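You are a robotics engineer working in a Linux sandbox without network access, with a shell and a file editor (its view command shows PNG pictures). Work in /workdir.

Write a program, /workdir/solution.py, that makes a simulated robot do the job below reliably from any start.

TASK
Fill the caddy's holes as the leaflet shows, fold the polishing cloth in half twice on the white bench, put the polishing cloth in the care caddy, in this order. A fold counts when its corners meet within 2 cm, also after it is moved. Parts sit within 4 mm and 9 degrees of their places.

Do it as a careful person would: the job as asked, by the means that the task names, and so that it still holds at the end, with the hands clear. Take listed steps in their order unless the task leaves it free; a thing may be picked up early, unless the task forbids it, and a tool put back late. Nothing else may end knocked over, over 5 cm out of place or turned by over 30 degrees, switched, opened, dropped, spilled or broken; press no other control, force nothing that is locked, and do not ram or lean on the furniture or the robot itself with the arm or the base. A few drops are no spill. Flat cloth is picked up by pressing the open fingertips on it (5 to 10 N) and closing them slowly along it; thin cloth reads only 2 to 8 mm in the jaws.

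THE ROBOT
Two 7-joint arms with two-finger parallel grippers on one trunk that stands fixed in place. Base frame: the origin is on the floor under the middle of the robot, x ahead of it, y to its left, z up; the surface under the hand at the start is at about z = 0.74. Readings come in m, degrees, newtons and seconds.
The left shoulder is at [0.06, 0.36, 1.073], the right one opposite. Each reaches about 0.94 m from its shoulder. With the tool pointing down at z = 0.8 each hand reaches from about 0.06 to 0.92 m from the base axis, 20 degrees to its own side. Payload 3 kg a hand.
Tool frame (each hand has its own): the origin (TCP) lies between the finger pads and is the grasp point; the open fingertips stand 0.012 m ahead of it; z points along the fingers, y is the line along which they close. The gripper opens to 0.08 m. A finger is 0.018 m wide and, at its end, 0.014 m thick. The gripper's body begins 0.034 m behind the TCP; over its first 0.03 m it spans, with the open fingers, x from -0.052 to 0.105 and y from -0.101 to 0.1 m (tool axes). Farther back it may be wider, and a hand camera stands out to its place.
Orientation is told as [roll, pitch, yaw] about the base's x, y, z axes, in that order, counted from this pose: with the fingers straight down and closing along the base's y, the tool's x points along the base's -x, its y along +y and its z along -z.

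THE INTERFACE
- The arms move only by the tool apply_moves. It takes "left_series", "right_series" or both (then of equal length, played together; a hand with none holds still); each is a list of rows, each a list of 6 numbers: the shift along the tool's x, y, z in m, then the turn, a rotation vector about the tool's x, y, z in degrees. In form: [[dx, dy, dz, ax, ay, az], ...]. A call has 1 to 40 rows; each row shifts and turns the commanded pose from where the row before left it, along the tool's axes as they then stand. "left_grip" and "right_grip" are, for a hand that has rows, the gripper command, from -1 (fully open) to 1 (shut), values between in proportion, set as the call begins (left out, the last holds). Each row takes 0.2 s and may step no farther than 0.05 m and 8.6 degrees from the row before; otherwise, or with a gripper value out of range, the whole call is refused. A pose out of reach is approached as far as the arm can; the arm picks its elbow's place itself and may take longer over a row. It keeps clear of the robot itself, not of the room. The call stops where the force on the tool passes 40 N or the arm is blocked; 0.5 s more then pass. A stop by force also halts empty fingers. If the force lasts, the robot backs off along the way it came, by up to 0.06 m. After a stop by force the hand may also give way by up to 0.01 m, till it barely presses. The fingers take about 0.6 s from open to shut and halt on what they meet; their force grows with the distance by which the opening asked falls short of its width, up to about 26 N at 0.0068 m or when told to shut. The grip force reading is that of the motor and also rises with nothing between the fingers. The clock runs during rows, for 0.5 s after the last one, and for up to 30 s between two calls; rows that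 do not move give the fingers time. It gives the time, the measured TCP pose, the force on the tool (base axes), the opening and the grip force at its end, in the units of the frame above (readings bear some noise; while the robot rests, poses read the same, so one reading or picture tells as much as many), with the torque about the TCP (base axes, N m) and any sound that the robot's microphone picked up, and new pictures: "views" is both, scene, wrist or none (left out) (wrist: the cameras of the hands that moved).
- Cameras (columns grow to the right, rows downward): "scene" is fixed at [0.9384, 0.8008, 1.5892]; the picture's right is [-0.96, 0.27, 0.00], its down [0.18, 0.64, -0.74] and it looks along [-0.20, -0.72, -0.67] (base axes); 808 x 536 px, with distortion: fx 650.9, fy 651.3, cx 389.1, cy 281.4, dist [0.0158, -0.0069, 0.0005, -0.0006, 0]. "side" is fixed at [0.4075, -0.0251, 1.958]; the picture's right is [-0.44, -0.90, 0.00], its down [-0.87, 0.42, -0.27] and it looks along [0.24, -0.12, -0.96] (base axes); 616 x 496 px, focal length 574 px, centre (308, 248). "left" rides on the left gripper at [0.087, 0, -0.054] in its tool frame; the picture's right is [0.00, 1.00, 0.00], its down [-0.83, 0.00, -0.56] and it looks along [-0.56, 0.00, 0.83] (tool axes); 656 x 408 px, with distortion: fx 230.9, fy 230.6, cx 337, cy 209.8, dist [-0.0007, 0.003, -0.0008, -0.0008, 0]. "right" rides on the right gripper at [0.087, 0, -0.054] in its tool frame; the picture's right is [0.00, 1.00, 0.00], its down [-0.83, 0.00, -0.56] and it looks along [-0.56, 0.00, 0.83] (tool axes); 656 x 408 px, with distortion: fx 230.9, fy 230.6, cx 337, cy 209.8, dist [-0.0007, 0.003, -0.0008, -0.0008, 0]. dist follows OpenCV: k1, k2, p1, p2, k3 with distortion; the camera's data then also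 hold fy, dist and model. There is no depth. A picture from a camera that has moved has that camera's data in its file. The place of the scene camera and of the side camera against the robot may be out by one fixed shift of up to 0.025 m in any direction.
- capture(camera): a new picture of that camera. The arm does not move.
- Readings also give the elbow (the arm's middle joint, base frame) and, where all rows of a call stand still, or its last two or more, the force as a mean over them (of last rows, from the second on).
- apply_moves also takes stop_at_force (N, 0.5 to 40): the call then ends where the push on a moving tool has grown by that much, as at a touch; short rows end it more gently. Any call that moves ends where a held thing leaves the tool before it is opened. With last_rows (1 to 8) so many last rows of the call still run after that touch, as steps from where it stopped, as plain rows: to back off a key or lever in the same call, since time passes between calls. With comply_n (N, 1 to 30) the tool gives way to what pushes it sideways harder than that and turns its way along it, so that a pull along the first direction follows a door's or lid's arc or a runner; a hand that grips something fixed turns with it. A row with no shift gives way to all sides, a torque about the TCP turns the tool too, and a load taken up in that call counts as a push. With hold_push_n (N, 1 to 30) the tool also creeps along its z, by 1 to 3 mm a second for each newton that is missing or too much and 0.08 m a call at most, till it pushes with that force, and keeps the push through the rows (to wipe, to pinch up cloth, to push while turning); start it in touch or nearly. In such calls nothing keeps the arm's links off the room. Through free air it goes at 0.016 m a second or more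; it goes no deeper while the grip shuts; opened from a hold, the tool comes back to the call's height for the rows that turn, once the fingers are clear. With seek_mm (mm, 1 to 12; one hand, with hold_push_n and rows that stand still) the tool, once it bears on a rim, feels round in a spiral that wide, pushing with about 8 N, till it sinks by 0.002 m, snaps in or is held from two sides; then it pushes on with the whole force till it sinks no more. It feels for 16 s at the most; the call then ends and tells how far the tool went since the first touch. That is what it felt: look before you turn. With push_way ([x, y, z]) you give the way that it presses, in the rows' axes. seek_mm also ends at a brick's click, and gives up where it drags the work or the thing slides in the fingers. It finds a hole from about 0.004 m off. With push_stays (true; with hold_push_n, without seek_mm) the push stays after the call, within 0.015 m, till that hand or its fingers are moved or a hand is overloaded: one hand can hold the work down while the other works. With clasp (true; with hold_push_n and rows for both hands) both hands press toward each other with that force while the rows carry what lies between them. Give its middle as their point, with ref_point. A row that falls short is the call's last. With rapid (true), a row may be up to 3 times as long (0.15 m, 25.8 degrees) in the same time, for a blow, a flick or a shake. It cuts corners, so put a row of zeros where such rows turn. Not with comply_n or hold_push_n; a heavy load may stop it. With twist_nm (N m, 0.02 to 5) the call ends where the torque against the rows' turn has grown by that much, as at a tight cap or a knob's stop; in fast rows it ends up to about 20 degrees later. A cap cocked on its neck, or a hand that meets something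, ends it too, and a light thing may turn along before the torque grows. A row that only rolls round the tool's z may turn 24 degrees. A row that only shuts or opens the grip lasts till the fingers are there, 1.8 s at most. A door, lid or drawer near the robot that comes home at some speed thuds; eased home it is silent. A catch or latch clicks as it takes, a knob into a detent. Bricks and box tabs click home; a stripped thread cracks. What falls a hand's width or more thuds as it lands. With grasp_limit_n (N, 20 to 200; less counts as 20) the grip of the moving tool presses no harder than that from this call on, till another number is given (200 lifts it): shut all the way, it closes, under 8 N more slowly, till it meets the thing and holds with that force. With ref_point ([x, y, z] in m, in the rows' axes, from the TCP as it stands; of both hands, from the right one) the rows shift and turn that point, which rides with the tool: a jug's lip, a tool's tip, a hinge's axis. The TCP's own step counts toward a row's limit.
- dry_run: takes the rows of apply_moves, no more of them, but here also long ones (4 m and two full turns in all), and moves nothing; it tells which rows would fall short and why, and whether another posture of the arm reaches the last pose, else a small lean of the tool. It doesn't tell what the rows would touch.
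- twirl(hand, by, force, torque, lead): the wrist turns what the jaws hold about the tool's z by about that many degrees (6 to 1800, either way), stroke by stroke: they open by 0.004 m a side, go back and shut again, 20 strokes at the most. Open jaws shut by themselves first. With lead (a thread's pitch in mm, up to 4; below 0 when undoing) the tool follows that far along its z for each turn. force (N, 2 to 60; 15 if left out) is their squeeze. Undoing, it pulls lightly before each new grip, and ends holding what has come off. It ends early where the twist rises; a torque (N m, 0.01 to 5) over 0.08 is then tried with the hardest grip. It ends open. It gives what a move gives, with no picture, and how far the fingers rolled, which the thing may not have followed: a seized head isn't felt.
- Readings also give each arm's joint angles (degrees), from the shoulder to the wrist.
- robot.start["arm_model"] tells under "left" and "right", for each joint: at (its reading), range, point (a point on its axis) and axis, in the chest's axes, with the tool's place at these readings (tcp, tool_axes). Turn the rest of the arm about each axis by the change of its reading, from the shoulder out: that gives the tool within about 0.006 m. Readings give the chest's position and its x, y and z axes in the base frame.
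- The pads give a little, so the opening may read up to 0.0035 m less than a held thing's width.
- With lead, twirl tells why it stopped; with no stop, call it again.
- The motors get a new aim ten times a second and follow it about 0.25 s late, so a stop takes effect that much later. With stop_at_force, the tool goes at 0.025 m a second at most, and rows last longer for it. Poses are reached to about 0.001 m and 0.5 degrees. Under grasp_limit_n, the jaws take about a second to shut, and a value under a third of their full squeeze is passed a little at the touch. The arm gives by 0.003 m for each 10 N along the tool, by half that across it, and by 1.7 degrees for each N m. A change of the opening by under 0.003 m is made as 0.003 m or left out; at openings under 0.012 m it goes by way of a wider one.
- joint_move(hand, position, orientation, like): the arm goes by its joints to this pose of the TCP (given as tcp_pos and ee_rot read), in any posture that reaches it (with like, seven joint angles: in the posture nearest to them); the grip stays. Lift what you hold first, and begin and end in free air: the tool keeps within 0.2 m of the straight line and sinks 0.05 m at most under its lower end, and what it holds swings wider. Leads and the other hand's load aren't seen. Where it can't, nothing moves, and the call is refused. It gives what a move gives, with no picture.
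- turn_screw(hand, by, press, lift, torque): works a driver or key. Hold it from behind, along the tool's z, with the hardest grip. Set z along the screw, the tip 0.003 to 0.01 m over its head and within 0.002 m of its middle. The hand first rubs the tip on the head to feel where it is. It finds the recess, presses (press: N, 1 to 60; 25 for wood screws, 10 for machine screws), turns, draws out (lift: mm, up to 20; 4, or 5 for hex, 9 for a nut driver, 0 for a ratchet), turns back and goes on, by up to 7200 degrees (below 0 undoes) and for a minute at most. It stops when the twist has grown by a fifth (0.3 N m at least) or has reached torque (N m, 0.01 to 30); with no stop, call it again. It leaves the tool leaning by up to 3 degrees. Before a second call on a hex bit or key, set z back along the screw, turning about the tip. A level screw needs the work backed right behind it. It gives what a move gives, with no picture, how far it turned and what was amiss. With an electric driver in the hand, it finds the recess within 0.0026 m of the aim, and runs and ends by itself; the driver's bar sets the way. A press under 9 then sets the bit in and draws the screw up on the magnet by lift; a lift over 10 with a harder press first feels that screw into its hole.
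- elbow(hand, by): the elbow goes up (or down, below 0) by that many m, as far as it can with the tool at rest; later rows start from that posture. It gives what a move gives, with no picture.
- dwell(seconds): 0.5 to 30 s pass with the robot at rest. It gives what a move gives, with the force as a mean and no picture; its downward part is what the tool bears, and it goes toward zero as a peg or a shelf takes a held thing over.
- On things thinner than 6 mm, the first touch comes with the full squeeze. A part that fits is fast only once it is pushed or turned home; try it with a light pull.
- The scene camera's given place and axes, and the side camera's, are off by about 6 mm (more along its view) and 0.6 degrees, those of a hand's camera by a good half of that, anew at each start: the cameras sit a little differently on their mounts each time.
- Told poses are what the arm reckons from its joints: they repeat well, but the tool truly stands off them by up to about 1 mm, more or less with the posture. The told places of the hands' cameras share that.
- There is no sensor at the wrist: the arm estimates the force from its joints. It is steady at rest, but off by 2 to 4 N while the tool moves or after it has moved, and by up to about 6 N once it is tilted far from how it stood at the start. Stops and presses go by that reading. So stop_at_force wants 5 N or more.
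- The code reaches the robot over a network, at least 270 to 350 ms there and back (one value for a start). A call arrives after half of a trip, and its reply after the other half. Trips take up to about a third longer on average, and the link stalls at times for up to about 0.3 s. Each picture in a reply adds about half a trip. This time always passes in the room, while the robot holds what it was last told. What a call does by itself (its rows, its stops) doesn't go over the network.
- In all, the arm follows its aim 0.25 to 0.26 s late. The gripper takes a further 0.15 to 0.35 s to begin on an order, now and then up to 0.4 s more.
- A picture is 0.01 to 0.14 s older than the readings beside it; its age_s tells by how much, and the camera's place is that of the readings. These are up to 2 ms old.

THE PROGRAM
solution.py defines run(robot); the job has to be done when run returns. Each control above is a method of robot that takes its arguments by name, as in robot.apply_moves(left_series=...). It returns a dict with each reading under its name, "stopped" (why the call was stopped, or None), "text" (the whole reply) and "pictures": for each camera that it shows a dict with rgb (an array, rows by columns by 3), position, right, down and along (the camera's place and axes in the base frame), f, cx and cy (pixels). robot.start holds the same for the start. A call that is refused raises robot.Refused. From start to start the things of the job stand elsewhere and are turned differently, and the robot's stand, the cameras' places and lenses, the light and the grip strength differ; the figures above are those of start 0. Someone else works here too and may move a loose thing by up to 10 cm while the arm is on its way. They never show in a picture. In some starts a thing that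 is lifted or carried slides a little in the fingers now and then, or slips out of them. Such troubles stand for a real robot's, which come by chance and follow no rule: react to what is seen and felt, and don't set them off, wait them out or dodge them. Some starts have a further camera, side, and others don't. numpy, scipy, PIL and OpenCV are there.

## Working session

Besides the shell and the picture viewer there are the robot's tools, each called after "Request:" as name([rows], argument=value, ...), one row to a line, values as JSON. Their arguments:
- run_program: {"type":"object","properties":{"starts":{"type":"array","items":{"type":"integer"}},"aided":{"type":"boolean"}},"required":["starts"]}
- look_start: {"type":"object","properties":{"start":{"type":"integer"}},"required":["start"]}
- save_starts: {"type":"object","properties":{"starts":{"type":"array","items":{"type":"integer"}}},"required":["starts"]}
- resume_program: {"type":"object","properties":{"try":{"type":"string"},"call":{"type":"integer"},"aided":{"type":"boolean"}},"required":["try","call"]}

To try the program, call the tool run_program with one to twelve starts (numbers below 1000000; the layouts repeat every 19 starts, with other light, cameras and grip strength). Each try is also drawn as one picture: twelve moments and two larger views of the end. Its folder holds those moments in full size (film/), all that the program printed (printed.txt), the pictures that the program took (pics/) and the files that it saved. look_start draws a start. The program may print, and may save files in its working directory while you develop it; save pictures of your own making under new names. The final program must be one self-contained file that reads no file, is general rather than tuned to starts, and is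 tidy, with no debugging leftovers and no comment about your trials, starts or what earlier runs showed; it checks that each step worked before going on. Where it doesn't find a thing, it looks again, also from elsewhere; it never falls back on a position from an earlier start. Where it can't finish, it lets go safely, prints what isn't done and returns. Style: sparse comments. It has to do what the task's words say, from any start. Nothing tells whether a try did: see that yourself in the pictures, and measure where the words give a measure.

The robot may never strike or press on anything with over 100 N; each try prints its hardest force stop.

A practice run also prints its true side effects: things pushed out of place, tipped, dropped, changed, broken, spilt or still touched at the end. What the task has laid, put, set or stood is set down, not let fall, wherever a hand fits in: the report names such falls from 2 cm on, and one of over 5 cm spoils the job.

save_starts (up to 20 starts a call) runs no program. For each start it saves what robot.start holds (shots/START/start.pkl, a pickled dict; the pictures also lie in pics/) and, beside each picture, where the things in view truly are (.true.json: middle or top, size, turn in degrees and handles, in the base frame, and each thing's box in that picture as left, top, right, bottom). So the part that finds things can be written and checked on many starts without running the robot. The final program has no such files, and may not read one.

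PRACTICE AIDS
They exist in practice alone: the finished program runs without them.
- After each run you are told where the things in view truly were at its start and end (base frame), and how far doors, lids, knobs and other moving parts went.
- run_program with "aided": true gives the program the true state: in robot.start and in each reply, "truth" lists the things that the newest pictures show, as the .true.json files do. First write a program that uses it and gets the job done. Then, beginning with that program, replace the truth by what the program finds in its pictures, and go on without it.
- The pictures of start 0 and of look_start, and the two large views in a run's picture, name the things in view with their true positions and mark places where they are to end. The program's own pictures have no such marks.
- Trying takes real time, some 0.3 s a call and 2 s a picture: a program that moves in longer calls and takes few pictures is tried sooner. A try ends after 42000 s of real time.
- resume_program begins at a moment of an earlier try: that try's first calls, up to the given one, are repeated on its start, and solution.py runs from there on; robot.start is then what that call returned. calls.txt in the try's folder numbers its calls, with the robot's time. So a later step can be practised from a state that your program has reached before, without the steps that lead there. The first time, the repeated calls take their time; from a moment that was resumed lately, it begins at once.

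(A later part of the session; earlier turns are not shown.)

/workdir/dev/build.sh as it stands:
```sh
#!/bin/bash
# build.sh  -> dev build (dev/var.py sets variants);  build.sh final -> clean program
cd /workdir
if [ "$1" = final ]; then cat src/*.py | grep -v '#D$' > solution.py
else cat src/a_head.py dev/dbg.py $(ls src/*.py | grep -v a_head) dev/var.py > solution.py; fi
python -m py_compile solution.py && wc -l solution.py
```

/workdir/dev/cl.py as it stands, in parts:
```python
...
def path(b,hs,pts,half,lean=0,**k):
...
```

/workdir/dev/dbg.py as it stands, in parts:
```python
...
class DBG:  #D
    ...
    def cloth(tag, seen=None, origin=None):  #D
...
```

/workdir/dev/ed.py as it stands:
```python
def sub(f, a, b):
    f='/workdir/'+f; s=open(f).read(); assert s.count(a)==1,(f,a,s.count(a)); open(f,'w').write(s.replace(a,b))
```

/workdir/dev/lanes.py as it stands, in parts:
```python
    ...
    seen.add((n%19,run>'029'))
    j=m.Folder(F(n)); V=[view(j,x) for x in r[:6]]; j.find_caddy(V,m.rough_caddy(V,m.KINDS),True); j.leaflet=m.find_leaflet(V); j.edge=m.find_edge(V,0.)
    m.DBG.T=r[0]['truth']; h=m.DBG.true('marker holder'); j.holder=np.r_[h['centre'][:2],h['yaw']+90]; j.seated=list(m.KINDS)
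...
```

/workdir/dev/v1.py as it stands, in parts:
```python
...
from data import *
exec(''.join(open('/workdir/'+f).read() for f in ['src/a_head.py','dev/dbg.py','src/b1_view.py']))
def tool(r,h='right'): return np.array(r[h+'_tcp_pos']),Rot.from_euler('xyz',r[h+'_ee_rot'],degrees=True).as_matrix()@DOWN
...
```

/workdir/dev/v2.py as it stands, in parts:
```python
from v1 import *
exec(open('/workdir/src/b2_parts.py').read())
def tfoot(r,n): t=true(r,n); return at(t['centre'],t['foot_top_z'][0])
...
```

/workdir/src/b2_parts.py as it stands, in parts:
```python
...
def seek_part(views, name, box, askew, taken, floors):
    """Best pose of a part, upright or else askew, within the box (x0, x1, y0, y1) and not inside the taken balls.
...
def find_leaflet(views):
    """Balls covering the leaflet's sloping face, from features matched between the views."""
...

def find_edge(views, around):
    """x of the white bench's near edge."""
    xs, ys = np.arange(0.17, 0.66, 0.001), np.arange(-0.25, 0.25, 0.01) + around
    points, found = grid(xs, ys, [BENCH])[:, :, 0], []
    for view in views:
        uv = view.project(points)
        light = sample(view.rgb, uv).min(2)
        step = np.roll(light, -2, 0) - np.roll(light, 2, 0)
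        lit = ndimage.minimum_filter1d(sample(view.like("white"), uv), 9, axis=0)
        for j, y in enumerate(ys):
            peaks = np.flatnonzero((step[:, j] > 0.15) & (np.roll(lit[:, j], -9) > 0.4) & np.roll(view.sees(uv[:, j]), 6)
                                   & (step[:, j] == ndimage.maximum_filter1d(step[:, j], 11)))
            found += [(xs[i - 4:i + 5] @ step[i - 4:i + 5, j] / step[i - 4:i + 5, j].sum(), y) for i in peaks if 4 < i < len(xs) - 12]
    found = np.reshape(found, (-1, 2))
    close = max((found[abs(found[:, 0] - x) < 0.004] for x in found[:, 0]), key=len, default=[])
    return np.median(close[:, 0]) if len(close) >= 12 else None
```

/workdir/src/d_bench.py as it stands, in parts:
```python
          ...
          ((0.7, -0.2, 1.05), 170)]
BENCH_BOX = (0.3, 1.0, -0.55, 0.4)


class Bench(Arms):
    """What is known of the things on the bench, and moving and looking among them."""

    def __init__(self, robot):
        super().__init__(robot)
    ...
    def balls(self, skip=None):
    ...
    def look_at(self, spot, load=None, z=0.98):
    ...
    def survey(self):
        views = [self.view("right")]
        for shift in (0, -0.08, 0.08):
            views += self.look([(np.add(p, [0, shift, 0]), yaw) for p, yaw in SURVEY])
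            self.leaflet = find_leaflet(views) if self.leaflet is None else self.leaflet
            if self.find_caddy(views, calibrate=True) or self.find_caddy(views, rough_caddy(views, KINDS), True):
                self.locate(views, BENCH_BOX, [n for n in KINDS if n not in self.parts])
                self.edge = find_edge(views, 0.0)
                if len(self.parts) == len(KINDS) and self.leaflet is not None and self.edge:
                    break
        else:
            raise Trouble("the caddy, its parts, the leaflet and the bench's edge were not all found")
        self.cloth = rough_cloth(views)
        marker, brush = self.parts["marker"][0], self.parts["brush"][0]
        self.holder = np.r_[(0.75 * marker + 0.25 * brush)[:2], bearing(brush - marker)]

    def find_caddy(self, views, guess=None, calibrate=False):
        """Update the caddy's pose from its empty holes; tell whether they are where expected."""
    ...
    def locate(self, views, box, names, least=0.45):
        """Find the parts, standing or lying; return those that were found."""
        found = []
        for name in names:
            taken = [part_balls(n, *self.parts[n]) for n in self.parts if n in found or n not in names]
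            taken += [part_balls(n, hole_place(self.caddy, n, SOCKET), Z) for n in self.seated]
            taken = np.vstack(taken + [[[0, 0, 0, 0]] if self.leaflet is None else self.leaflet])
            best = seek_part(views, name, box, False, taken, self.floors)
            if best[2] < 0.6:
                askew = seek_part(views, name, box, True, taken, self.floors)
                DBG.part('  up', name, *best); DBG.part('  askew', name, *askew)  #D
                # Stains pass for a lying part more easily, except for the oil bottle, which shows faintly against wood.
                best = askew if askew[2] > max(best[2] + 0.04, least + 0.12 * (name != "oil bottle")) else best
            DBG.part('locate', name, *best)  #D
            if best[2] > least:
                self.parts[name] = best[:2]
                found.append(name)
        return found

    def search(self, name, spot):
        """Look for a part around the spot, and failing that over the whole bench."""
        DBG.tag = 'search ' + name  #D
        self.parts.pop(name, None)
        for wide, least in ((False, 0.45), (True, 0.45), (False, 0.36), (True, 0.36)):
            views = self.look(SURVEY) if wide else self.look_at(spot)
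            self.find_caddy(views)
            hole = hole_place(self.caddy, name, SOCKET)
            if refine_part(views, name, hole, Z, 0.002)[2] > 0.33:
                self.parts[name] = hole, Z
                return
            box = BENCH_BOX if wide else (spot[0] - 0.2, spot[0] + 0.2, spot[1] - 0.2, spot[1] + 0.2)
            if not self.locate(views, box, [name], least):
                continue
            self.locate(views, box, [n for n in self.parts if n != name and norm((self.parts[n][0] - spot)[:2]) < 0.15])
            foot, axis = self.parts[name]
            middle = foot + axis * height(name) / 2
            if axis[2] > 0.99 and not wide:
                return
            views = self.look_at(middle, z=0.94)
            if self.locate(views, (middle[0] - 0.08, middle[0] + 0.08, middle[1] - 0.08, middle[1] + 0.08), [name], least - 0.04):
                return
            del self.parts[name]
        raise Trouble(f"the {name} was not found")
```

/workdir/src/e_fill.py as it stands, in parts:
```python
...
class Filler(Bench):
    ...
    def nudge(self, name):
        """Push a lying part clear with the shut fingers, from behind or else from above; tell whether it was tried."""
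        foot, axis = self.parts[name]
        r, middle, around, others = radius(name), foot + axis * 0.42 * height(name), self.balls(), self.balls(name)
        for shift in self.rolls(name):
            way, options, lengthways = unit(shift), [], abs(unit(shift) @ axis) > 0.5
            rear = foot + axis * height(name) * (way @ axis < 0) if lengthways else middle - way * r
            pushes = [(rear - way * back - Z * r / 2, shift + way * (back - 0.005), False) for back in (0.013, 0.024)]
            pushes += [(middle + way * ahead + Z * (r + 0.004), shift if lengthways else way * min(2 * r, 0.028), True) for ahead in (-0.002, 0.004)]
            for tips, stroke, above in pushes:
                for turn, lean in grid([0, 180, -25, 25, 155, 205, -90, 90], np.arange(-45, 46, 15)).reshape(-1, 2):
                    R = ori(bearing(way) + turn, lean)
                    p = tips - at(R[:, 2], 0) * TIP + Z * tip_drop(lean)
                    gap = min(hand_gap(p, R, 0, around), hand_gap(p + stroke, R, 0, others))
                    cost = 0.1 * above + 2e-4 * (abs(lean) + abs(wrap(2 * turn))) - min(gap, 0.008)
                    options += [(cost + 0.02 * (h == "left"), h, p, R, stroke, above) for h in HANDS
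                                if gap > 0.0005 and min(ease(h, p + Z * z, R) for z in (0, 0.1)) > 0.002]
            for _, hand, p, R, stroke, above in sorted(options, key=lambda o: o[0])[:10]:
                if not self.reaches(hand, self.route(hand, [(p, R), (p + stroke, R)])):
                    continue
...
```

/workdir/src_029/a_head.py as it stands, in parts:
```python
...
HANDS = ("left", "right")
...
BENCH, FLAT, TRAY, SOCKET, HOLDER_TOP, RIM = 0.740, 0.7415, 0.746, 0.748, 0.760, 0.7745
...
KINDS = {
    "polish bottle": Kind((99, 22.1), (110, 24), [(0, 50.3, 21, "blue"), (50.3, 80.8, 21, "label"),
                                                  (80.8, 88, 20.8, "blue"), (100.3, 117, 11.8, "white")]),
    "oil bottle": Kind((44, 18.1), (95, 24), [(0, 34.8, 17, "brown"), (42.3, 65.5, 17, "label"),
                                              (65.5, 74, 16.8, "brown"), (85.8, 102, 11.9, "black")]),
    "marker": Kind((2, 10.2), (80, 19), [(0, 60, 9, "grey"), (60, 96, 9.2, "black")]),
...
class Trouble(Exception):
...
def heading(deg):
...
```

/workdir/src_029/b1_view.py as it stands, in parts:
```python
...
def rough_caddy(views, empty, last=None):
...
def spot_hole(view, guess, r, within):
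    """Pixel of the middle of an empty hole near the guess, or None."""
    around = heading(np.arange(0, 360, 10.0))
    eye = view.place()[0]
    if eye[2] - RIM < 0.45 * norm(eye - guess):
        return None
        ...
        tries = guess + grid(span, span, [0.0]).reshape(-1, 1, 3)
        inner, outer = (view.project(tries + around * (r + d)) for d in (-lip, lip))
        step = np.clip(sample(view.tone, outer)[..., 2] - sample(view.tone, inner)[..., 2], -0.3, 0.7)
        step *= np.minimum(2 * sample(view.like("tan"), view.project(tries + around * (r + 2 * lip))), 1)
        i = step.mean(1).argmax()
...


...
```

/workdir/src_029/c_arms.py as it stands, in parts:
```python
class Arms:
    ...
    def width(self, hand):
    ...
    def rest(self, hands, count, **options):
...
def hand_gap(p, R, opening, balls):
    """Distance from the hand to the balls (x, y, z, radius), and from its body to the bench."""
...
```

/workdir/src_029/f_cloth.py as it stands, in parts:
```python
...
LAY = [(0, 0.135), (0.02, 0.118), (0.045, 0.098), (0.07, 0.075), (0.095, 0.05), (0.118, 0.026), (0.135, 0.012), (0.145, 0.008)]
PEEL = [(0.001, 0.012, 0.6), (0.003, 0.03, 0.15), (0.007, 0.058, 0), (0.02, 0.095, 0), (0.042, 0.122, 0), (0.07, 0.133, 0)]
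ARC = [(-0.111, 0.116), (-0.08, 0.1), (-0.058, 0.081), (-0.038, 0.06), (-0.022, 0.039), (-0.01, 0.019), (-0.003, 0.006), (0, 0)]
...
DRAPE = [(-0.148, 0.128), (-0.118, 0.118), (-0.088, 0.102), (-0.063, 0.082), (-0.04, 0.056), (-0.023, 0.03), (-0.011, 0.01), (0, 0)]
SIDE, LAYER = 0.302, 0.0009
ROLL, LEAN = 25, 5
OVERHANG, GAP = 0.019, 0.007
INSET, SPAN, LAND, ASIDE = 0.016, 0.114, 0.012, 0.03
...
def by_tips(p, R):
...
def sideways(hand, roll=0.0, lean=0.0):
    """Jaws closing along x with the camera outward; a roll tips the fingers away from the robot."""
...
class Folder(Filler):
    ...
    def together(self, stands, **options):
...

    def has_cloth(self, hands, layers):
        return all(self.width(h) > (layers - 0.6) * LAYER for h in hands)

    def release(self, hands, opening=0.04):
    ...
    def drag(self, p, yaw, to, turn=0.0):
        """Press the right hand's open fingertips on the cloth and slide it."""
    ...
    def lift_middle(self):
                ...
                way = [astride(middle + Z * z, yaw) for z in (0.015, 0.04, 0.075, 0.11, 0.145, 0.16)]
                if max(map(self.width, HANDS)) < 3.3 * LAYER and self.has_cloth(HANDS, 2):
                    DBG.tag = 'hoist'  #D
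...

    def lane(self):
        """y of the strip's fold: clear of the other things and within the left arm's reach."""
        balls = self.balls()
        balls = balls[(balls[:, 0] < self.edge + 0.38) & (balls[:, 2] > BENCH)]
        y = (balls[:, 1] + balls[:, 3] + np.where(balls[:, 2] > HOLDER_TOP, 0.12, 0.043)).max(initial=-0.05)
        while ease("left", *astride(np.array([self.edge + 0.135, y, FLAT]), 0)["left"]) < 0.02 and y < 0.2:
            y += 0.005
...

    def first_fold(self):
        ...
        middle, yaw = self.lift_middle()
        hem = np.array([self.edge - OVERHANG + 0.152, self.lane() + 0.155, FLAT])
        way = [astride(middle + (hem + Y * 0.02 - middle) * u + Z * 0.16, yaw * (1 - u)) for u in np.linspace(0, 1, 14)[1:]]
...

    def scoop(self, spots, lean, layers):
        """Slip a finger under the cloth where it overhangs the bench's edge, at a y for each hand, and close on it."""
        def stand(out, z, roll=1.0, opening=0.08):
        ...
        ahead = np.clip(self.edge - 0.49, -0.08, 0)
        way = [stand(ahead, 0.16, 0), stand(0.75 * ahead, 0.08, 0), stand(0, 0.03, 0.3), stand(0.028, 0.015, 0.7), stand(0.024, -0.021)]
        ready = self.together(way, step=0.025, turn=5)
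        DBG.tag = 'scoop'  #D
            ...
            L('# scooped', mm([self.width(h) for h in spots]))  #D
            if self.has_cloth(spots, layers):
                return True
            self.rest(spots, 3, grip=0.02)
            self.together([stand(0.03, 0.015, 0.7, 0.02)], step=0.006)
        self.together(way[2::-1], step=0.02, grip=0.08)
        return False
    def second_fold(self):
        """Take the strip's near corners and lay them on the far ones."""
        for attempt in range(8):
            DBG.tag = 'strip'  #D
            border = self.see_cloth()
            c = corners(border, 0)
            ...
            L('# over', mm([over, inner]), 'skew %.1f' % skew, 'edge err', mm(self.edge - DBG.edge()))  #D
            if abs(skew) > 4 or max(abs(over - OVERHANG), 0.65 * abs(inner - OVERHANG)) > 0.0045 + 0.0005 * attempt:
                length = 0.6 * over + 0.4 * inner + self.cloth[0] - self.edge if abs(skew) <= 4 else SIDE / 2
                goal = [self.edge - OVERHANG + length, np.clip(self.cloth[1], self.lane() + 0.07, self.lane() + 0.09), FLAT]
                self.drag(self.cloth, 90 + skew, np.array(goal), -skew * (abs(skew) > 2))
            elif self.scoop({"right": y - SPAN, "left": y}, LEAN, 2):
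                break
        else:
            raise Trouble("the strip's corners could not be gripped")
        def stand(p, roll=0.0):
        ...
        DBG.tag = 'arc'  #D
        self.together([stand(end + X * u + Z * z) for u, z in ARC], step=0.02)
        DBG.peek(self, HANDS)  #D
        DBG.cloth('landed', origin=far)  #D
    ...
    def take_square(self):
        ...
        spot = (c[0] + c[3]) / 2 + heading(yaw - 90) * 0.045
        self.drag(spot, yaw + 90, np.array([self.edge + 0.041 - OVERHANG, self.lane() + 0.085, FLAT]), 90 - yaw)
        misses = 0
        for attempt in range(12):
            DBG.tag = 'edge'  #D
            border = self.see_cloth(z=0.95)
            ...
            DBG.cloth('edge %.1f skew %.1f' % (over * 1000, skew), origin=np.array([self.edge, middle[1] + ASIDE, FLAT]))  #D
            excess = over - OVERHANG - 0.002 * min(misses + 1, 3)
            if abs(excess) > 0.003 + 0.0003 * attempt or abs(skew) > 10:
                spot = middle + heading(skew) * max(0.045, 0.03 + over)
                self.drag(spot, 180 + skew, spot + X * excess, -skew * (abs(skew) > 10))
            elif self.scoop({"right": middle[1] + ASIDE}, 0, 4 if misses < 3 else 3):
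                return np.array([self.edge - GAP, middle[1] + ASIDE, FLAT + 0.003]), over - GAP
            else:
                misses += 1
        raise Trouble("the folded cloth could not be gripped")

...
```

```bash
cd /workdir && for d in runs/030_* runs/027_* runs/026_*; do awk -v d=$d '/## square/{f=1} f&&/^  (scoop|hang|carry|tray) r/{match($0,/ w [0-9.]+/); w=substr($0,RSTART+3,RLENGTH-3)*1000; if(w<8) s=s" "substr($1,1,1) w} /## edge/{e=$3" "$6} /## scooped4/{q=$3} /## hung/{h=$NF} END{if(s)print substr(d,6), e, s, "hung D",h}' $d/log.txt; done | cut -c1-200
```

```text
030_start1330 22.0 [[-14,46,-2],[-20,38,0],[-4,38,2],[0,44,-1]]  s2.6 s2.6 s2.6 s2.6 s2.6 s2.6 s2.6 s2.6 h2.6 c2.6 t2.6 t2.6 t2.6 hung D 221
030_start1331 19.5 [[-24,47,-4],[-18,49,-1],[-16,43,1],[-10,46,-2]]  s3.4 s3.4 h3.1 c3.1 t3.1 t3.4 t3.4 hung D 31
030_start1333 20.9 [[-23,49,-6],[-21,48,-4],[-18,42,-1],[-9,48,-3]]  s3.1 s3.1 h2.7 c2.3 t2.3 t2.7 t2.7 hung D 228
030_start1335 20.1 [[-23,49,-6],[-21,47,-3],[-16,42,-1],[-11,45,-3]]  s3.6 s3.6 h3 c3 t3 t3 t3 hung D 27
030_start1336 18.5 [[-23,46,-3],[-16,47,0],[-12,42,1],[-9,44,-2]]  s3.2 s3.2 h3.2 c3.2 t3.2 t3.6 t3.6 hung D 18
030_start1338 18.8 [[-25,48,-4],[-20,49,0],[-17,47,1],[-15,41,-5]]  s3.3 s3.3 h3 c3 t3 t3.3 t3.3 hung D 21
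030_start1340 22.5 [[-28,41,-7],[-22,50,-3],[-13,45,0],[-17,34,-6]]  s3.6 s3.6 h3.2 c3.2 t3.2 t3.2 t3.2 hung D 21
030_start1343 19.4 [[-23,50,-6],[-19,49,-1],[-16,45,0],[-14,43,-7]]  s3.5 s3.5 h3.2 c3.2 t3.2 t3.5 t3.5 hung D 18
030_start1345 19.4 [[-24,50,-4],[-20,50,-1],[-16,47,1],[-11,46,-2]]  s3.8 s3.5 h3 c3 t3 t3.5 t3.5 hung D 26
030_start1346 20.4 [[-26,51,-6],[-22,48,-2],[-20,45,-1],[-18,43,-8]]  s3.3 s3.3 h3.1 c3.1 t3.1 t3.1 t3.1 hung D 19
030_start1348 20.7 [[-27,51,-8],[-22,50,-3],[-21,46,-2],[-17,44,-8]]  s3.2 s3.2 h3.2 c3.2 t3.2 t3.2 t3.2 hung D 21
027_start779 20.0 [[-20,35,-6],[-18,50,-4],[1,46,14],[-13,20,-5]]  s3.6 s3.6 h3 c3 t3 t3.2 t3.2 hung D 36
027_start780 20.6 [[-26,47,-3],[-19,51,0],[-10,42,2],[-8,49,-2]]  s3.6 s3.6 h2.9 c3.1 t3.1 t3.1 t3.1 hung D 19
027_start783 19.9 [[-25,48,-5],[-20,45,-2],[-17,40,0],[-10,46,-2]]  s3.6 s3.6 h3.2 c3.2 t3.2 t3.9 t4.1 hung D 23
027_start784 21.9 [[-25,48,-4],[-22,47,-2],[-6,44,1],[-12,44,-2]]  s3.3 s3.3 h2.9 c2.9 t2.9 t2.9 t2.9 hung D 20
027_start785 20.0 [[-15,33,-13],[-16,48,-3],[26,-32,2],[-15,6,-7]]  s2.6 s2.6 s2.7 s2.7 s2.6 s2.6 s3 s3 s2.6 s2.6 s2.6 s2.6 s2.6 s2.6 s2.6 s2.6 s2.6 s2.6 hung D 
027_start787 18.1 [[-22,48,-2],[-18,49,0],[-15,43,1],[-10,46,-2]]  s3.2 s3.2 h3 c3 t3 t3.2 t3.2 hung D 22
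027_start790 22.3 [[-27,46,-7],[-22,49,-3],[-20,44,-1],[-13,42,-4]]  s3.6 s3.6 h3.3 c3.3 t3.3 t3.3 t3.3 hung D 22
027_start794 17.8 [[-19,37,-4],[-11,47,-1],[35,61,-1],[-7,13,-2]]  s2.9 s2.9 s2.6 s2.6 s2.6 s2.6 s2.9 s2.9 s2.4 s2.4 s2.6 s2.6 s2.6 s2.6 s2.6 s2.6 s2.4 s2.4 s2.4 s2.4 hung D 
026_start762 21.1 [[-23,46,-6],[-20,48,-1],[-19,39,1],[-4,46,-2]]  s2.9 s2.9 s2.9 s2.9 s2.9 s2.9 s3.1 s3.1 h2.9 c3.1 t3.1 t3.1 t3.1 hung D 31
026_start763 18.3 [[-24,43,-2],[-19,48,-1],[-13,43,1],[-10,45,-2]]  s3.4 s3.4 h2.9 c2.9 t2.9 t3.4 t3.4 hung D 18
026_start766 18.6 [[-19,45,-3],[119,-70,7],[-10,51,-1],[-19,26,-7]]  s2.7 s2.7 s3.1 s3.1 h2.7 c2.7 t2.7 t3.1 t3.1 hung D 185
026_start768 21.0 [[-17,44,-14],[-16,44,-2],[-6,35,2],[9,23,-2]]  s2.6 s2.6 s2.6 s2.6 s2.6 s2.6 s2.8 s2.8 s2.6 s2.6 s2.6 s2.6 s2.8 s2.8 s2.6 s2.6 s2.8 s2.8 s2.8 s2.8 hung D 
026_start770 19.4 [[-25,52,-5],[-19,50,-1],[-16,47,0],[-16,43,-7]]  s3.4 s3.4 h3.1 c3.1 t3.1 t3.4 t3.4 hung D 19
026_start773 19.9 [[-22,47,-7],[-18,47,-2],[-15,41,0],[-8,45,-3]]  s3.4 s3.4 h3.2 c3.2 t3.2 t3.6 t3.6 hung D 35
026_start776 22.0 [[-24,51,-8],[-17,50,-2],[-16,45,-1],[-9,40,-3]]  s2.9 s2.9 s2.5 s2.5 s3.1 s3.1 h3 c3 t3 t3.1 t3.1 hung D 21
026_start777 20.1 [[-21,53,-3],[-24,44,-1],[-21,44,0],[-13,40,-2]]  s3.4 s3.4 h2.9 c2.9 t2.9 t2.9 t2.9 hung D 30
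```

```bash
cd /workdir && cat > dev/f2.py <<'E'
import sys,glob,re,numpy as np
rows=[]
for run in sys.argv[1:]:
  for d in sorted(glob.glob(f'/workdir/runs/{run}_start*')):
    L=[l for l in open(d+'/log.txt').read().split('\n') if l.startswith('#')]
    g=lambda k:[l for l in L if l.startswith(k)]
    A=lambda l,i=0:np.array(eval(re.findall(r'(\[\[.*?\]\])',l)[i]))
    if not g('## square') or not g('## strip near'): continue
    st=g('## strip near')[-1]; n,f=A(st),A(st,1); dn,df=(n[1]-n[0])[:2],(f[1]-f[0])[:2]
    if abs(dn).max()>13 or abs(df).max()>13: continue
    ov=eval(re.findall(r'over (\[.*?\])',st)[0]); seen=eval(re.findall(r'over (\[.*?\])',g('# over')[-1])[0]); sc,li,sq=A(g('## scooped ')[0]),A(g('## lifted')[0]),A(g('## square')[0])
    pull=float(g('## lifted')[0].split()[2]); e=g('## END')
    rows.append((ov[0],f"{d[-13:].split('/')[-1]:14s} L{int(d.split('start')[-1])%19:<2d} true {ov} seen {seen} n{dn} f{df} w{[x[10:] for x in g('# scooped [') if ',' in x]} sc{(sc[0]-sc[3])[:2]} pull {pull} li{(li[0]-li[3])[:2]} {li[1][:2]} sq c1-c0{(sq[1]-sq[0])[:2]} c2-c3{sq[2][:2]} c0{sq[0][:2]} top {g('## square')[0].split()[3]} D{g('## square')[0].split()[-1]} {e[-1].split()[-1] if e else ''}"))
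for r in sorted(rows): print(re.sub(r'\[ +','[',re.sub(' +',' ',r[1])))
E
python dev/f2.py 025 026 027 030
```

```text
026_start770 L10 true [10, 16] seen [16.0, 15.0] n[-6 -7] f[-12 -7] w['[2.2, 2.2]'] sc[12 7] pull 0.0 li[9 8] [-194 -6] sq c1-c0[-2 -7] c2-c3[4 -1] c0[9 8] top 0.759 D12 13
030_start1338 L8 true [11, 16] seen [16.0, 18.0] n[-5 -7] f[-11 -9] w['[2.2, 2.2]'] sc[9 9] pull 0.0 li[7 9] [-193 0] sq c1-c0[1 -5] c2-c3[6 0] c0[7 9] top 0.757 D11 15
030_start1340 L10 true [11, 18] seen [18.0, 18.0] n[-7 -12] f[-11 -8] w['[2.2, 2.1]'] sc[10 9] pull 0.0 li[7 11] [-190 -8] sq c1-c0[10 -7] c2-c3[10 -5] c0[6 12] top 0.76 D17 16
030_start1345 L15 true [11, 15] seen [16.0, 19.0] n[-4 -7] f[-11 -9] w['[2.4, 2.2]'] sc[9 9] pull 0.0 li[4 14] [-188 -5] sq c1-c0[0 -5] c2-c3[2 5] c0[5 13] top 0.76 D14 14
027_start787 L8 true [12, 18] seen [19.0, 19.0] n[-6 -8] f[-9 -7] w['[2.2, 2.2]'] sc[7 8] pull 0.0 li[2 13] [-184 -8] sq c1-c0[1 -4] c2-c3[-1 4] c0[3 12] top 0.759 D12 12
027_start790 L11 true [12, 18] seen [18.0, 19.0] n[-6 -7] f[-11 -9] w['[2.4, 2.4]'] sc[10 11] pull 0.0 li[4 14] [-189 -7] sq c1-c0[3 -6] c2-c3[3 4] c0[5 14] top 0.76 D15 10
030_start1343 L13 true [12, 18] seen [17.0, 19.0] n[-6 -7] f[-10 -8] w['[2.4, 2.1]'] sc[8 8] pull 0.0 li[7 9] [-192 -2] sq c1-c0[-1 -5] c2-c3[4 -1] c0[7 9] top 0.757 D11 13
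030_start1346 L16 true [12, 17] seen [16.0, 14.0] n[-5 -6] f[-9 -8] w['[2.4, 2.2]'] sc[7 7] pull 0.075 li[8 8] [-201 -5] sq c1-c0[-3 -4] c2-c3[2 0] c0[8 7] top 0.757 D11 12
030_start1348 L18 true [12, 19] seen [18.0, 14.0] n[-7 -10] f[-10 -8] w['[2.4, 2.1]'] sc[9 8] pull 0.045 li[8 9] [-201 -2] sq c1-c0[-2 -6] c2-c3[3 0] c0[8 9] top 0.757 D12 13
027_start783 L4 true [13, 19] seen [18.0, 20.0] n[-6 -8] f[-10 -9] w['[2.2, 2.2]'] sc[6 11] pull 0.0 li[2 15] [-185 -11] sq c1-c0[-2 -4] c2-c3[-5 7] c0[2 15] top 0.76 D15 15
030_start1342 L12 true [13, 18] seen [18.0, 19.0] n[-5 -7] f[-12 -9] w['[2.2, 2.2]'] sc[11 8] pull 0.0 li[3 15] [-191 -7] sq c1-c0[-101 -13] c2-c3[-110 1] c0[2 15] top 0.755 D113 
026_start773 L13 true [14, 20] seen [19.0, 21.0] n[-6 -6] f[-10 -9] w['[2.2, 2.2]'] sc[8 9] pull 0.0 li[2 15] [-187 -8] sq c1-c0[1 -5] c2-c3[-2 6] c0[2 15] top 0.761 D15 13
030_start1330 L0 true [14, 22] seen [20.0, 20.0] n[-8 -11] f[-11 -9] w['[2.2, 2.2]'] sc[-2 17] pull 0.0 li[-3 17] [-172 -16] sq c1-c0[-8 3] c2-c3[-9 6] c0[-2 17] top 0.765 D22 154
030_start1331 L1 true [14, 19] seen [19.0, 21.0] n[-5 -7] f[-10 -9] w['[2.2, 2.2]'] sc[3 13] pull 0.0 li[1 15] [-183 -8] sq c1-c0[2 -7] c2-c3[-3 6] c0[1 15] top 0.76 D15 14
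030_start1335 L5 true [14, 20] seen [19.0, 20.0] n[-6 -9] f[-9 -10] w['[2.3, 2.3]'] sc[7 12] pull 0.0 li[4 13] [-186 -7] sq c1-c0[-2 -4] c2-c3[-2 4] c0[5 13] top 0.759 D14 11
030_start1336 L6 true [14, 20] seen [19.0, 18.0] n[-6 -8] f[-10 -8] w['[2.4, 2.0]'] sc[6 13] pull 0.0 li[2 14] [-187 -9] sq c1-c0[2 -7] c2-c3[0 3] c0[3 15] top 0.759 D15 15
026_start763 L3 true [15, 19] seen [18.0, 19.0] n[-4 -9] f[-7 -9] w['[2.1, 2.1]'] sc[-2 13] pull 0.0 li[-2 14] [-177 -8] sq c1-c0[4 -5] c2-c3[-2 2] c0[-2 14] top 0.76 D14 15
030_start1333 L3 true [15, 20] seen [18.0, 21.0] n[-5 -7] f[-8 -8] w['[2.3, 2.0]'] sc[8 9] pull 0.0 li[1 15] [-186 -14] sq c1-c0[-1 -3] c2-c3[-5 9] c0[2 15] top 0.758 D15 50
```

```bash
cd /workdir && python dev/rec.py 030 | cut -c1-200 | head -90; cat dev/track.py
```

```text
== 1330
== 1331
   brush br-12/0/78>H SLIP br12/0/78>H pppppppppppppppppppp br12/0/78>H
   yellow ye0/0/51>H SLIP ye0/0/51>H
== 1333
   yellow ye24/0/54>H pp
== 1335
   red re32/0/54>H pp
== 1336
   polish po0/0/110>H SLIP po0/0/110>H
== 1338
== 1340
== 1342
   polish po0/0/110>H SLIP po0/0/110>H
   marker ma-70/0/80>H q0.08 ma12/0/81>H SLIP ma12/0/81>H
== 1343
   polish po12/0/111>H SLIP po-78/0/110>H po0/0/110>H
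   oil oi32/0/98>H SLIP oi12/0/96>H
== 1345
== 1346
== 1348
# track.py RUN START names... : truth changes over time
import sys,pickle,numpy as np
r=pickle.load(open(f'/workdir/runs/{sys.argv[1]}_start{sys.argv[2]}/rec.pkl','rb')); last={}
for i,x in enumerate(r):
    for n,t in x['truth'].items():
        if any(w in n for w in sys.argv[3:]) and 'centre' in t:
            v=np.r_[np.array(t['centre'])*1000,t.get('tilt',0)]
            if n not in last or abs(v-last[n]).max()>2: print(i,x['tag'],'|',n,v.round().astype(int).tolist(),t['yaw']); last[n]=v
```

```bash
cd /workdir && grep -E '^#|!!' runs/030_start1331/log.txt | awk '/plan brush/{f=1} f' | cut -c1-150 | head -60; python dev/track.py 030 1331 brush;  python dev/track.py 030 1342 marker
```

```text
# plan brush right -12 roll 0 78.8 0.049 0.049 [ 0.6787 -0.3338  0.748 ]
# hover brush ([-0.3, 0.2, 0.1], 0) 1.0 0.57
# spot [-75.0, 30.0, 60.0] 2
  carry brush r [0.6541, -0.1228, 0.8891] [0.1, 12.2, -82.6] F [-0.5, -1.4, -2.1] w 0.0 159.8 J [16, 28, 4, 109, 15, 42, 91] !! stopped in row 4 (righ
#   up brush ([-6.8, 12.3, -4.9], 18) 1.0 0.45
#   askew brush ([-0.5, -0.1, -0.4], 18) 0.95 0.68
# locate brush ([-0.5, -0.1, -0.4], 18) 0.95 0.68
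# locate red crayon ([-0.5, 0.3, 0.0], 0) 1.0 0.74
#   up brush ([-6.6, 7.8, -4.9], 18) 1.0 0.36
#   askew brush ([-0.2, -0.4, -0.3], 18) 0.95 0.68
# locate brush ([-0.2, -0.4, -0.3], 18) 0.95 0.68
# plan brush right 12 roll 0 78.8 0.049 0.049 [ 0.6789 -0.3346  0.748 ]
# hover brush ([-0.8, 1.2, -1.4], 18) 0.96 0.55
# spot [-75.0, 30.0, 60.0] 2
# held (-3.0, np.float64(-1.1), 0, 0.45, 0.39) brush ([-0.3, -8.6, 15.8], 4) 1.0 0
# hole brush [0.4, 0.7]
  in r [0.6797, -0.3335, 0.8669] [0.0, -12.0, 87.5] F [0.5, -2.4, -0.9] w 0.0146 216.8 J [-20, 30, 21, 112, 3, 39, -91] !! stopped in row 4 (right han
  in r [0.6796, -0.3336, 0.8668] [0.0, -12.0, 87.0] F [0.7, -2.8, -0.9] w 0.0146 218.1 J [-20, 30, 21, 112, 3, 39, -91] !! stopped in row 2 (right han
# probe 0 0 40.0
  in r [0.6789, -0.3311, 0.867] [0.0, -12.0, 87.5] F [0.6, -1.3, 1.2] w 0.0146 221.9 J [-20, 30, 21, 112, 3, 39, -91] !! stopped in row 5 (right hand)
# probe 2.5 0 40.2
  in r [0.679, -0.3365, 0.8669] [0.0, -12.0, 87.5] F [0.4, -1.3, -0.7] w 0.0146 226.2 J [-20, 30, 21, 112, 3, 39, -91] !! stopped in row 5 (right hand
# probe -2.5 0 40.1
  in r [0.6794, -0.3283, 0.8667] [0.0, -12.0, 87.0] F [-1.1, -2.4, 0.1] w 0.0146 230.2 J [-19, 30, 21, 112, 3, 39, -90] !! stopped in row 4 (right han
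# probe 5 0 39.9
  in r [0.6789, -0.3391, 0.8665] [0.0, -12.0, 87.5] F [0.7, -2.7, 0.4] w 0.0146 234.5 J [-20, 30, 21, 112, 3, 39, -92] !! stopped in row 5 (right hand
# probe -5 0 39.7
  in r [0.6763, -0.3333, 0.8667] [0.0, -12.0, 87.5] F [0.7, -1.6, 0.2] w 0.0146 238.4 J [-20, 29, 21, 113, 3, 39, -91] !! stopped in row 4 (right hand
# probe 0 2.5 39.9
  in r [0.6818, -0.334, 0.8666] [0.0, -12.0, 87.0] F [-0.6, -1.5, -0.6] w 0.0146 242.3 J [-20, 30, 21, 112, 3, 39, -90] !! stopped in row 5 (right han
# probe 0 -2.5 39.8
  in r [0.6762, -0.3302, 0.8667] [0.0, -12.0, 87.5] F [1.3, -2.7, 0.1] w 0.0143 246.4 J [-20, 29, 21, 113, 3, 39, -91] !! stopped in row 5 (right hand
# probe 3 2.6 39.9
  in r [0.682, -0.3367, 0.8662] [-0.1, -12.0, 87.6] F [0.7, -4.1, 0.2] w 0.0143 250.5 J [-20, 30, 21, 112, 2, 40, -91] !! stopped in row 5 (right hand
# probe -3 -2.6 39.4
  in r [0.6817, -0.3311, 0.8666] [0.4, -11.8, 87.0] F [-1.0, -3.4, -0.6] w 0.0143 254.7 J [-19, 30, 21, 112, 2, 40, -90] !! stopped in row 5 (right ha
# probe 3 -2.6 39.8
  in r [0.6764, -0.3368, 0.8662] [0.1, -11.9, 87.1] F [-0.3, -2.1, -0.6] w 0.0143 258.7 J [-20, 29, 21, 113, 3, 39, -91] !! stopped in row 5 (right ha
# probe -3 2.6 39.4
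# spot [-75.0, 30.0, 60.0] 2
# held (-1.0, np.float64(0.0), 0, 0.36, 0.35) brush ([0.5, -9.6, 11.9], 4) 1.0 0
# hole brush [0.3, 0.7]
  in r [0.6795, -0.3339, 0.8662] [0.2, -12.3, 87.5] F [0.7, -1.8, -0.1] w 0.0143 266.1 J [-20, 30, 21, 112, 3, 40, -91] !! stopped in row 4 (right han
  in r [0.6788, -0.3341, 0.8661] [-0.1, -12.3, 87.5] F [0.5, -0.2, -0.1] w 0.0143 267.4 J [-20, 30, 22, 113, 3, 39, -91] !! stopped in row 3 (right ha
# probe 0 0 39.3
  in r [0.6791, -0.3309, 0.8664] [0.1, -11.6, 87.5] F [0.4, -0.4, 0.4] w 0.0143 271.3 J [-20, 30, 21, 112, 2, 39, -90] !! stopped in row 4 (right hand
# probe 2.5 0 39.6
  in r [0.679, -0.3354, 0.8661] [-0.1, -12.1, 87.5] F [-0.3, -1.6, 1.4] w 0.0143 275.1 J [-20, 30, 21, 112, 3, 39, -91] !! stopped in row 4 (right han
# probe -2.5 0 39.3
  in r [0.6791, -0.3282, 0.866] [0.1, -11.7, 87.6] F [1.1, -1.4, -0.7] w 0.0143 279.0 J [-19, 30, 21, 112, 2, 39, -90] !! stopped in row 4 (right hand
# probe 5 0 39.2
  in r [0.6796, -0.3396, 0.8655] [-0.1, -12.4, 87.1] F [1.3, -1.5, 0.0] w 0.0143 283.4 J [-21, 30, 22, 112, 3, 39, -91] !! stopped in row 5 (right han
# probe -5 0 38.7
  in r [0.6765, -0.333, 0.8658] [-0.1, -12.1, 87.6] F [0.5, -2.2, 1.2] w 0.0143 287.4 J [-20, 30, 22, 113, 3, 39, -91] !! stopped in row 5 (right hand
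# probe 0 2.5 39.0
  in r [0.6812, -0.3337, 0.8657] [0.4, -11.9, 87.0] F [1.0, -1.3, 0.3] w 0.0143 291.2 J [-20, 30, 21, 112, 2, 40, -90] !! stopped in row 5 (right hand
# probe 0 -2.5 38.9
  in r [0.6763, -0.3306, 0.8658] [-0.1, -12.1, 87.6] F [0.4, -1.6, -0.3] w 0.0143 295.4 J [-20, 30, 22, 113, 3, 39, -91] !! stopped in row 5 (right ha
# probe 3 2.6 39.0
  in r [0.6814, -0.3369, 0.8656] [-0.1, -12.1, 87.1] F [-0.3, -1.7, 1.6] w 0.0143 299.3 J [-20, 30, 21, 112, 2, 39, -91] !! stopped in row 5 (right ha
0 start | stencil brush [666, -82, 797, 0] -78.0
16 carry brush | stencil brush [661, -70, 796, 18] -62.0
25 carry brush | stencil brush [604, -296, 848, 4] -77.0
27 carry brush | stencil brush [556, 66, 842, 4] -130.0
28 up brush | stencil brush [559, 68, 792, 0] -132.0
33 carry brush | stencil brush [602, -305, 860, 1] -151.0
34 up brush | stencil brush [679, -336, 799, 0] -151.0
0 start | touch-up marker [438, -139, 794, 0] -86.0
0 start | marker holder [459, -137, 750, 0] -86.0
22 carry marker | touch-up marker [466, -221, 794, 1] -100.0
28 carry marker | touch-up marker [498, -316, 856, 0] -54.0
29 up marker | touch-up marker [573, -317, 796, 0] -53.0
```

```bash
cd /workdir && grep -E '^#' runs/030_start1342/log.txt | head -10 | cut -c1-150; grep -E '^#' runs/030_start1342/log.txt | grep marker | cut -c1-150; echo; for d in runs/030_*; do awk '/# plan/{exit} /# locate/{printf "%s ", $NF}' $d/log.txt; echo; done; python dev/tags.py s 3 640 030 survey:right:0 1342 | tail -1
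```

```text
# locate polish bottle ([-0.1, 0.8, 0.5], 0) 1.0 0.72
# locate oil bottle ([0.4, 0.5, 0.0], 0) 1.0 0.67
#   up marker ([0.6, 0.7, 0.0], 0) 1.0 0.58
#   askew marker ([-100.7, 195.8, -44.8], 0) 0.0 0.65
# locate marker ([-100.7, 195.8, -44.8], 0) 0.0 0.65
# locate brush ([0.6, -0.1, 0.1], 0) 1.0 0.66
# locate red crayon ([0.1, 0.5, 0.0], 0) 1.0 0.77
# locate yellow crayon ([0.6, 1.0, 0.0], 0) 1.0 0.7
# plan polish bottle right 0 roll 0 110.0 0.049 0.049 [ 0.5758 -0.2182  0.748 ]
# hover polish bottle ([0.1, 1.4, 0.5], 0) 1.0 0.63
#   up marker ([0.6, 0.7, 0.0], 0) 1.0 0.58
#   askew marker ([-100.7, 195.8, -44.8], 0) 0.0 0.65
# locate marker ([-100.7, 195.8, -44.8], 0) 0.0 0.65
# plan marker right -70 roll 0 80.3 0.043 0.048 [ 0.5725 -0.3155  0.748 ]
# hover marker ([-113.0, 196.0, -39.4], 0) 0.0 0.08
# locate marker ([-0.1, 1.2, 0.0], 0) 1.0 0.72
# plan marker right 12 roll 0 81.8 0.049 0.048 [ 0.5725 -0.3155  0.748 ]
# hover marker ([-0.5, -0.2, 0.0], 0) 1.0 0.43
#   up marker ([0.7, 0.8, 0.0], 0) 1.0 0.51
#   askew marker ([1.1, 0.8, -2.2], 0) 1.0 0.53
# locate marker ([0.7, 0.8, 0.0], 0) 1.0 0.51
# plan marker right 12 roll 0 81.8 0.048 0.048 [ 0.5727 -0.3154  0.748 ]
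# hover marker ([-0.7, -0.0, 0.0], 0) 1.0 0.41
# held (1.0, np.float64(0.0), 0, 0.44, 0.4) marker ([-0.1, 0.6, -1.6], 0) 1.0 0
# hole marker [0.0, 0.5]
# seated 243 marker ([-0.7, 0.9, 0.0], 0) 1.0 0

0.87 0.78 0.68 0.68 0.88 0.8 
0.79 0.76 0.67 0.64 0.73 0.78 
0.79 0.63 0.71 0.67 0.75 0.74 
0.85 0.69 0.68 0.7 0.73 0.77 
0.83 0.72 0.71 0.7 0.82 0.77 
0.87 0.72 0.64 0.71 0.7 0.32 0.85 
0.83 0.71 0.64 0.7 0.82 0.75 
0.72 0.67 0.65 0.66 0.77 0.7 
0.83 0.71 0.7 0.68 0.77 0.73 
0.73 0.68 0.61 0.63 0.67 0.64 
0.86 0.75 0.72 0.72 0.78 0.78 
0.77 0.75 0.68 0.7 0.82 0.75 Traceback (most recent call last):
  File "/workdir/dev/tags.py", line 22, in <module>
    cv2.imwrite(out,tile(ims,cols,w,int(w*ims[0].shape[0]/ims[0].shape[1])))
    ~~~~~~~~~~~^^^^^^^^^^^^^^^^^^^^^^^^^^^^^^^^^^^^^^^^^^^^^^^^^^^^^^^^^^^^^
cv2.error: OpenCV(4.12.0) /io/opencv/modules/imgcodecs/src/loadsave.cpp:1051: error: (-2:Unspecified error) could not find a writer for the specified extension in function 'imwrite_'
```

```bash
cd /workdir
PYTHONPATH=dev python - <<'E'
from ed import sub
sub('src/d_bench.py','''            self.leaflet = find_leaflet(views) if self.leaflet is None else self.leaflet
            if self.find_caddy(views, calibrate=True) or self.find_caddy(views, rough_caddy(views, KINDS), True):
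''','''            if self.find_caddy(views, calibrate=True) or self.find_caddy(views, rough_caddy(views, KINDS), True):
                self.leaflet = find_leaflet(views) if self.leaflet is None else self.leaflet
''')
sub('src/d_bench.py','''                askew = seek_part(views, name, box, True, taken, self.floors)
''','''                askew = seek_part(views, name, box if best[2] < 0.48 else around(best[0], 0.06), True, taken, self.floors)
''')
sub('src/d_bench.py','''            box = BENCH_BOX if wide else (spot[0] - 0.2, spot[0] + 0.2, spot[1] - 0.2, spot[1] + 0.2)
''','''            box = BENCH_BOX if wide else around(spot, 0.2)
''')
sub('src/d_bench.py','''            views = self.look_at(middle, z=0.94)
            if self.locate(views, (middle[0] - 0.08, middle[0] + 0.08, middle[1] - 0.08, middle[1] + 0.08), [name], least - 0.04):
''','''            if self.locate(self.look_at(middle, z=0.94), around(middle, 0.08), [name], least - 0.04):
''')
sub('src/d_bench.py','''BENCH_BOX = (0.3, 1.0, -0.55, 0.4)

''','''BENCH_BOX = (0.3, 1.0, -0.55, 0.4)


def around(spot, reach):
    return spot[0] - reach, spot[0] + reach, spot[1] - reach, spot[1] + reach

''')
sub('src/b1_view.py','''    around = heading(np.arange(0, 360, 10.0))
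''','''    ring = heading(np.arange(0, 360, 10.0))
''')
sub('src/b1_view.py','tries + around * (r + d)','tries + ring * (r + d)')
sub('src/b1_view.py','tries + around * (r + 2 * lip)','tries + ring * (r + 2 * lip)')
sub('src/b2_parts.py','def find_edge(views, around):','def find_edge(views):')
sub('src/b2_parts.py','np.arange(-0.25, 0.25, 0.01) + around','np.arange(-0.25, 0.25, 0.01)')
sub('src/d_bench.py','find_edge(views, 0.0)','find_edge(views)')
sub('src/e_fill.py','r, middle, around, others =','r, middle, balls, others =')
sub('src/e_fill.py','hand_gap(p, R, 0, around)','hand_gap(p, R, 0, balls)')
# cloth
sub('src/f_cloth.py','OVERHANG, GAP = 0.019, 0.007','STRIP_OVER, SQUARE_OVER, GAP = 0.0163, 0.025, 0.007')
sub('src/f_cloth.py','''        balls = balls[(balls[:, 0] < self.edge + 0.38) & (balls[:, 2] > BENCH)]
''','''        balls = balls[(balls[:, 0] < self.edge + np.where(balls[:, 2] > 0.78, 0.385, 0.32)) & (balls[:, 2] > BENCH)]
''')
sub('src/f_cloth.py','self.edge - OVERHANG + 0.152','self.edge - STRIP_OVER + 0.1505')
sub('src/f_cloth.py','''    def scoop(self, spots, lean, layers):
''','''    def scoop(self, spots, lean, over, layers):
''')
sub('src/f_cloth.py','''        way = [stand(ahead, 0.16, 0), stand(0.75 * ahead, 0.08, 0), stand(0, 0.03, 0.3), stand(0.028, 0.015, 0.7), stand(0.024, -0.021)]
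''','''        way = [stand(ahead, 0.16, 0), stand(0.75 * ahead, 0.08, 0), stand(0, 0.03, 0.3), stand(over + 0.01, 0.015, 0.7),
               stand(over + 0.006, -0.021)]
''')
sub('src/f_cloth.py','''            if self.has_cloth(spots, layers):
                return True
            self.rest(spots, 3, grip=0.02)
            self.together([stand(0.03, 0.015, 0.7, 0.02)], step=0.006)
''','''            if self.has_cloth(spots, layers) and self.together([stand(0, 0.012, 0.7, 0)] * 3) and self.has_cloth(spots, layers):
                return True
            self.together([stand(0, 0.003, 1, 0)], step=0.004)
            self.rest(spots, 3, grip=0.02)
            self.together([stand(0.03, 0.015, 0.7, 0.02)], step=0.006)
''')
sub('src/f_cloth.py','''        return all(self.width(h) > (layers - 0.6) * LAYER for h in hands)
''','''        return all(self.width(h) > LAYERS[layers] for h in hands)
''')
sub('src/f_cloth.py','''SIDE, LAYER = 0.302, 0.0009
''','''SIDE = 0.302
# The least opening that tells of so many layers in the jaws.
LAYERS = {2: 0.0014, 3: 0.00215, 4: 0.00283}
''')
sub('src/f_cloth.py','if max(map(self.width, HANDS)) < 3.3 * LAYER and','if max(map(self.width, HANDS)) < 0.003 and')
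sub('src/f_cloth.py','''        for attempt in range(8):
            DBG.tag = 'strip'  #D
''','''        wanted = STRIP_OVER
        for attempt in range(10):
            DBG.tag = 'strip'  #D
''')
sub('src/f_cloth.py','''            if abs(skew) > 4 or max(abs(over - OVERHANG), 0.65 * abs(inner - OVERHANG)) > 0.0045 + 0.0005 * attempt:
                length = 0.6 * over + 0.4 * inner + self.cloth[0] - self.edge if abs(skew) <= 4 else SIDE / 2
                goal = [self.edge - OVERHANG + length, np.clip(self.cloth[1], self.lane() + 0.07, self.lane() + 0.09), FLAT]
                self.drag(self.cloth, 90 + skew, np.array(goal), -skew * (abs(skew) > 2))
            elif self.scoop({"right": y - SPAN, "left": y}, LEAN, 2):
                break
''','''            if abs(skew) > 4 or max(abs(over - wanted), 0.4 * abs(inner - wanted)) > 0.0025 + 0.0005 * attempt:
                length = 0.7 * over + 0.3 * inner + self.cloth[0] - self.edge if abs(skew) <= 4 else SIDE / 2
                goal = [self.edge - wanted + length, np.clip(self.cloth[1], self.lane() + 0.07, self.lane() + 0.09), FLAT]
                self.drag(self.cloth, 90 + skew, np.array(goal), -skew * (abs(skew) > 2))
            elif self.scoop({"right": y - SPAN, "left": y}, LEAN, over + 0.002, 2):
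                break
            else:
                wanted = min(wanted + 0.003, SQUARE_OVER)
''')
sub('src/f_cloth.py','PEEL = [(0.001, 0.012, 0.6), (0.003, 0.03, 0.15),','PEEL = [(0.003, 0.03, 0.15),')
sub('src/f_cloth.py','self.edge + 0.041 - OVERHANG','self.edge + 0.043 - SQUARE_OVER')
sub('src/f_cloth.py','''        misses = 0
        for attempt in range(12):
''','''        wanted = SQUARE_OVER
        for attempt in range(12):
''')
sub('src/f_cloth.py','excess = over - OVERHANG - 0.002 * min(misses + 1, 3)','excess = over - wanted')
sub('src/f_cloth.py','abs(excess) > 0.003 + 0.0003 * attempt','abs(excess) > 0.0025 + 0.0003 * attempt')
sub('src/f_cloth.py','''0, 4 if misses < 3 else 3):''','''0, over, 4):''')
sub('src/f_cloth.py','''                misses += 1
''','''                wanted = min(wanted + 0.005, 0.04)
''')
E
sed -i 's/find_edge(V,0.)/find_edge(V)/' dev/*.py; grep -n 'LAYER\b\|OVERHANG' src/*; dev/build.sh && python dev/fake2.py 0 1 8 12 15 16 18 2>&1 | cut -c1-250
```

```text
1550 solution.py
0 lane -0.001 {} {} (np.float64(0.873), 'fore', 'left', 'scoop') (144, 'left', 'ready') ## clock 214.59999999999772
1 lane -0.018 {} {} (np.float64(0.883), 'fore', 'left', 'scoop') (155, 'left', 'to scoop') ## clock 216.19999999999763
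8 lane 0.094 {} {} (np.float64(0.867), 'fore', 'left', 'scoop') (158, 'left', 'to scoop') ## clock 218.39999999999753
12 lane -0.050 {} {} (np.float64(0.889), 'fore', 'left', 'scoop') (157, 'right', 'end') ## clock 215.9999999999976
15 lane 0.055 {} {} (np.float64(0.875), 'fore', 'left', 'scoop') (162, 'left', 'to scoop') ## clock 217.19999999999757
16 lane 0.104 {} {'hoist': (0.015, 'fore', 'w6'), 'lay': (0.02, 'fore', 'w6')} (np.float64(0.86), 'fore', 'left', 'scoop') (146, 'left', 'lift') ## clock 232.19999999999715
18 lane 0.055 {} {'hoist': (0.026, 'fore', 'w6')} (np.float64(0.865), 'fore', 'left', 'scoop') (144, 'right', 'flat') ## clock 218.1999999999977
```

```bash
cd /workdir && PYTHONPATH=dev python - <<'E'
from ed import sub
sub('src/f_cloth.py','''    def has_cloth(self, hands, layers):
        return all(self.width(h) > LAYERS[layers] for h in hands)
''','''    def has_cloth(self, hands, layers, margin=0.0):
        return all(self.width(h) > LAYERS[layers] + margin for h in hands)
''')
sub('src/f_cloth.py','''            if self.has_cloth(spots, layers) and self.together([stand(0, 0.012, 0.7, 0)] * 3) and self.has_cloth(spots, layers):
''','''            if self.has_cloth(spots, layers, 0.0002) and self.together([stand(0, 0.012, 0.7, 0)] * 3) and self.has_cloth(spots, layers):
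''')
sub('src/f_cloth.py','''        self.together([stand(end + X * u + Z * z) for u, z in ARC], step=0.02)
''','''        if not self.together([stand(end + X * u + Z * z) for u, z in ARC], step=0.02):
            raise Trouble("the strip's corners could not be brought across")
''')
E
dev/build.sh; python - <<'E'
import sys; sys.path.insert(0,'/workdir/dev')
from mc import *
# tips of the jaws at the test lift against the first peel pose
for roll,z in ((1,.003),(.7,.012)):
    R=m.sideways('right',roll,5); print(m.by_tips(np.array([0,0,z]),R)[0])
E
```

```text
1551 solution.py
[-0.0051 -0.001   0.0138]
[-0.0036 -0.001   0.0234]
```

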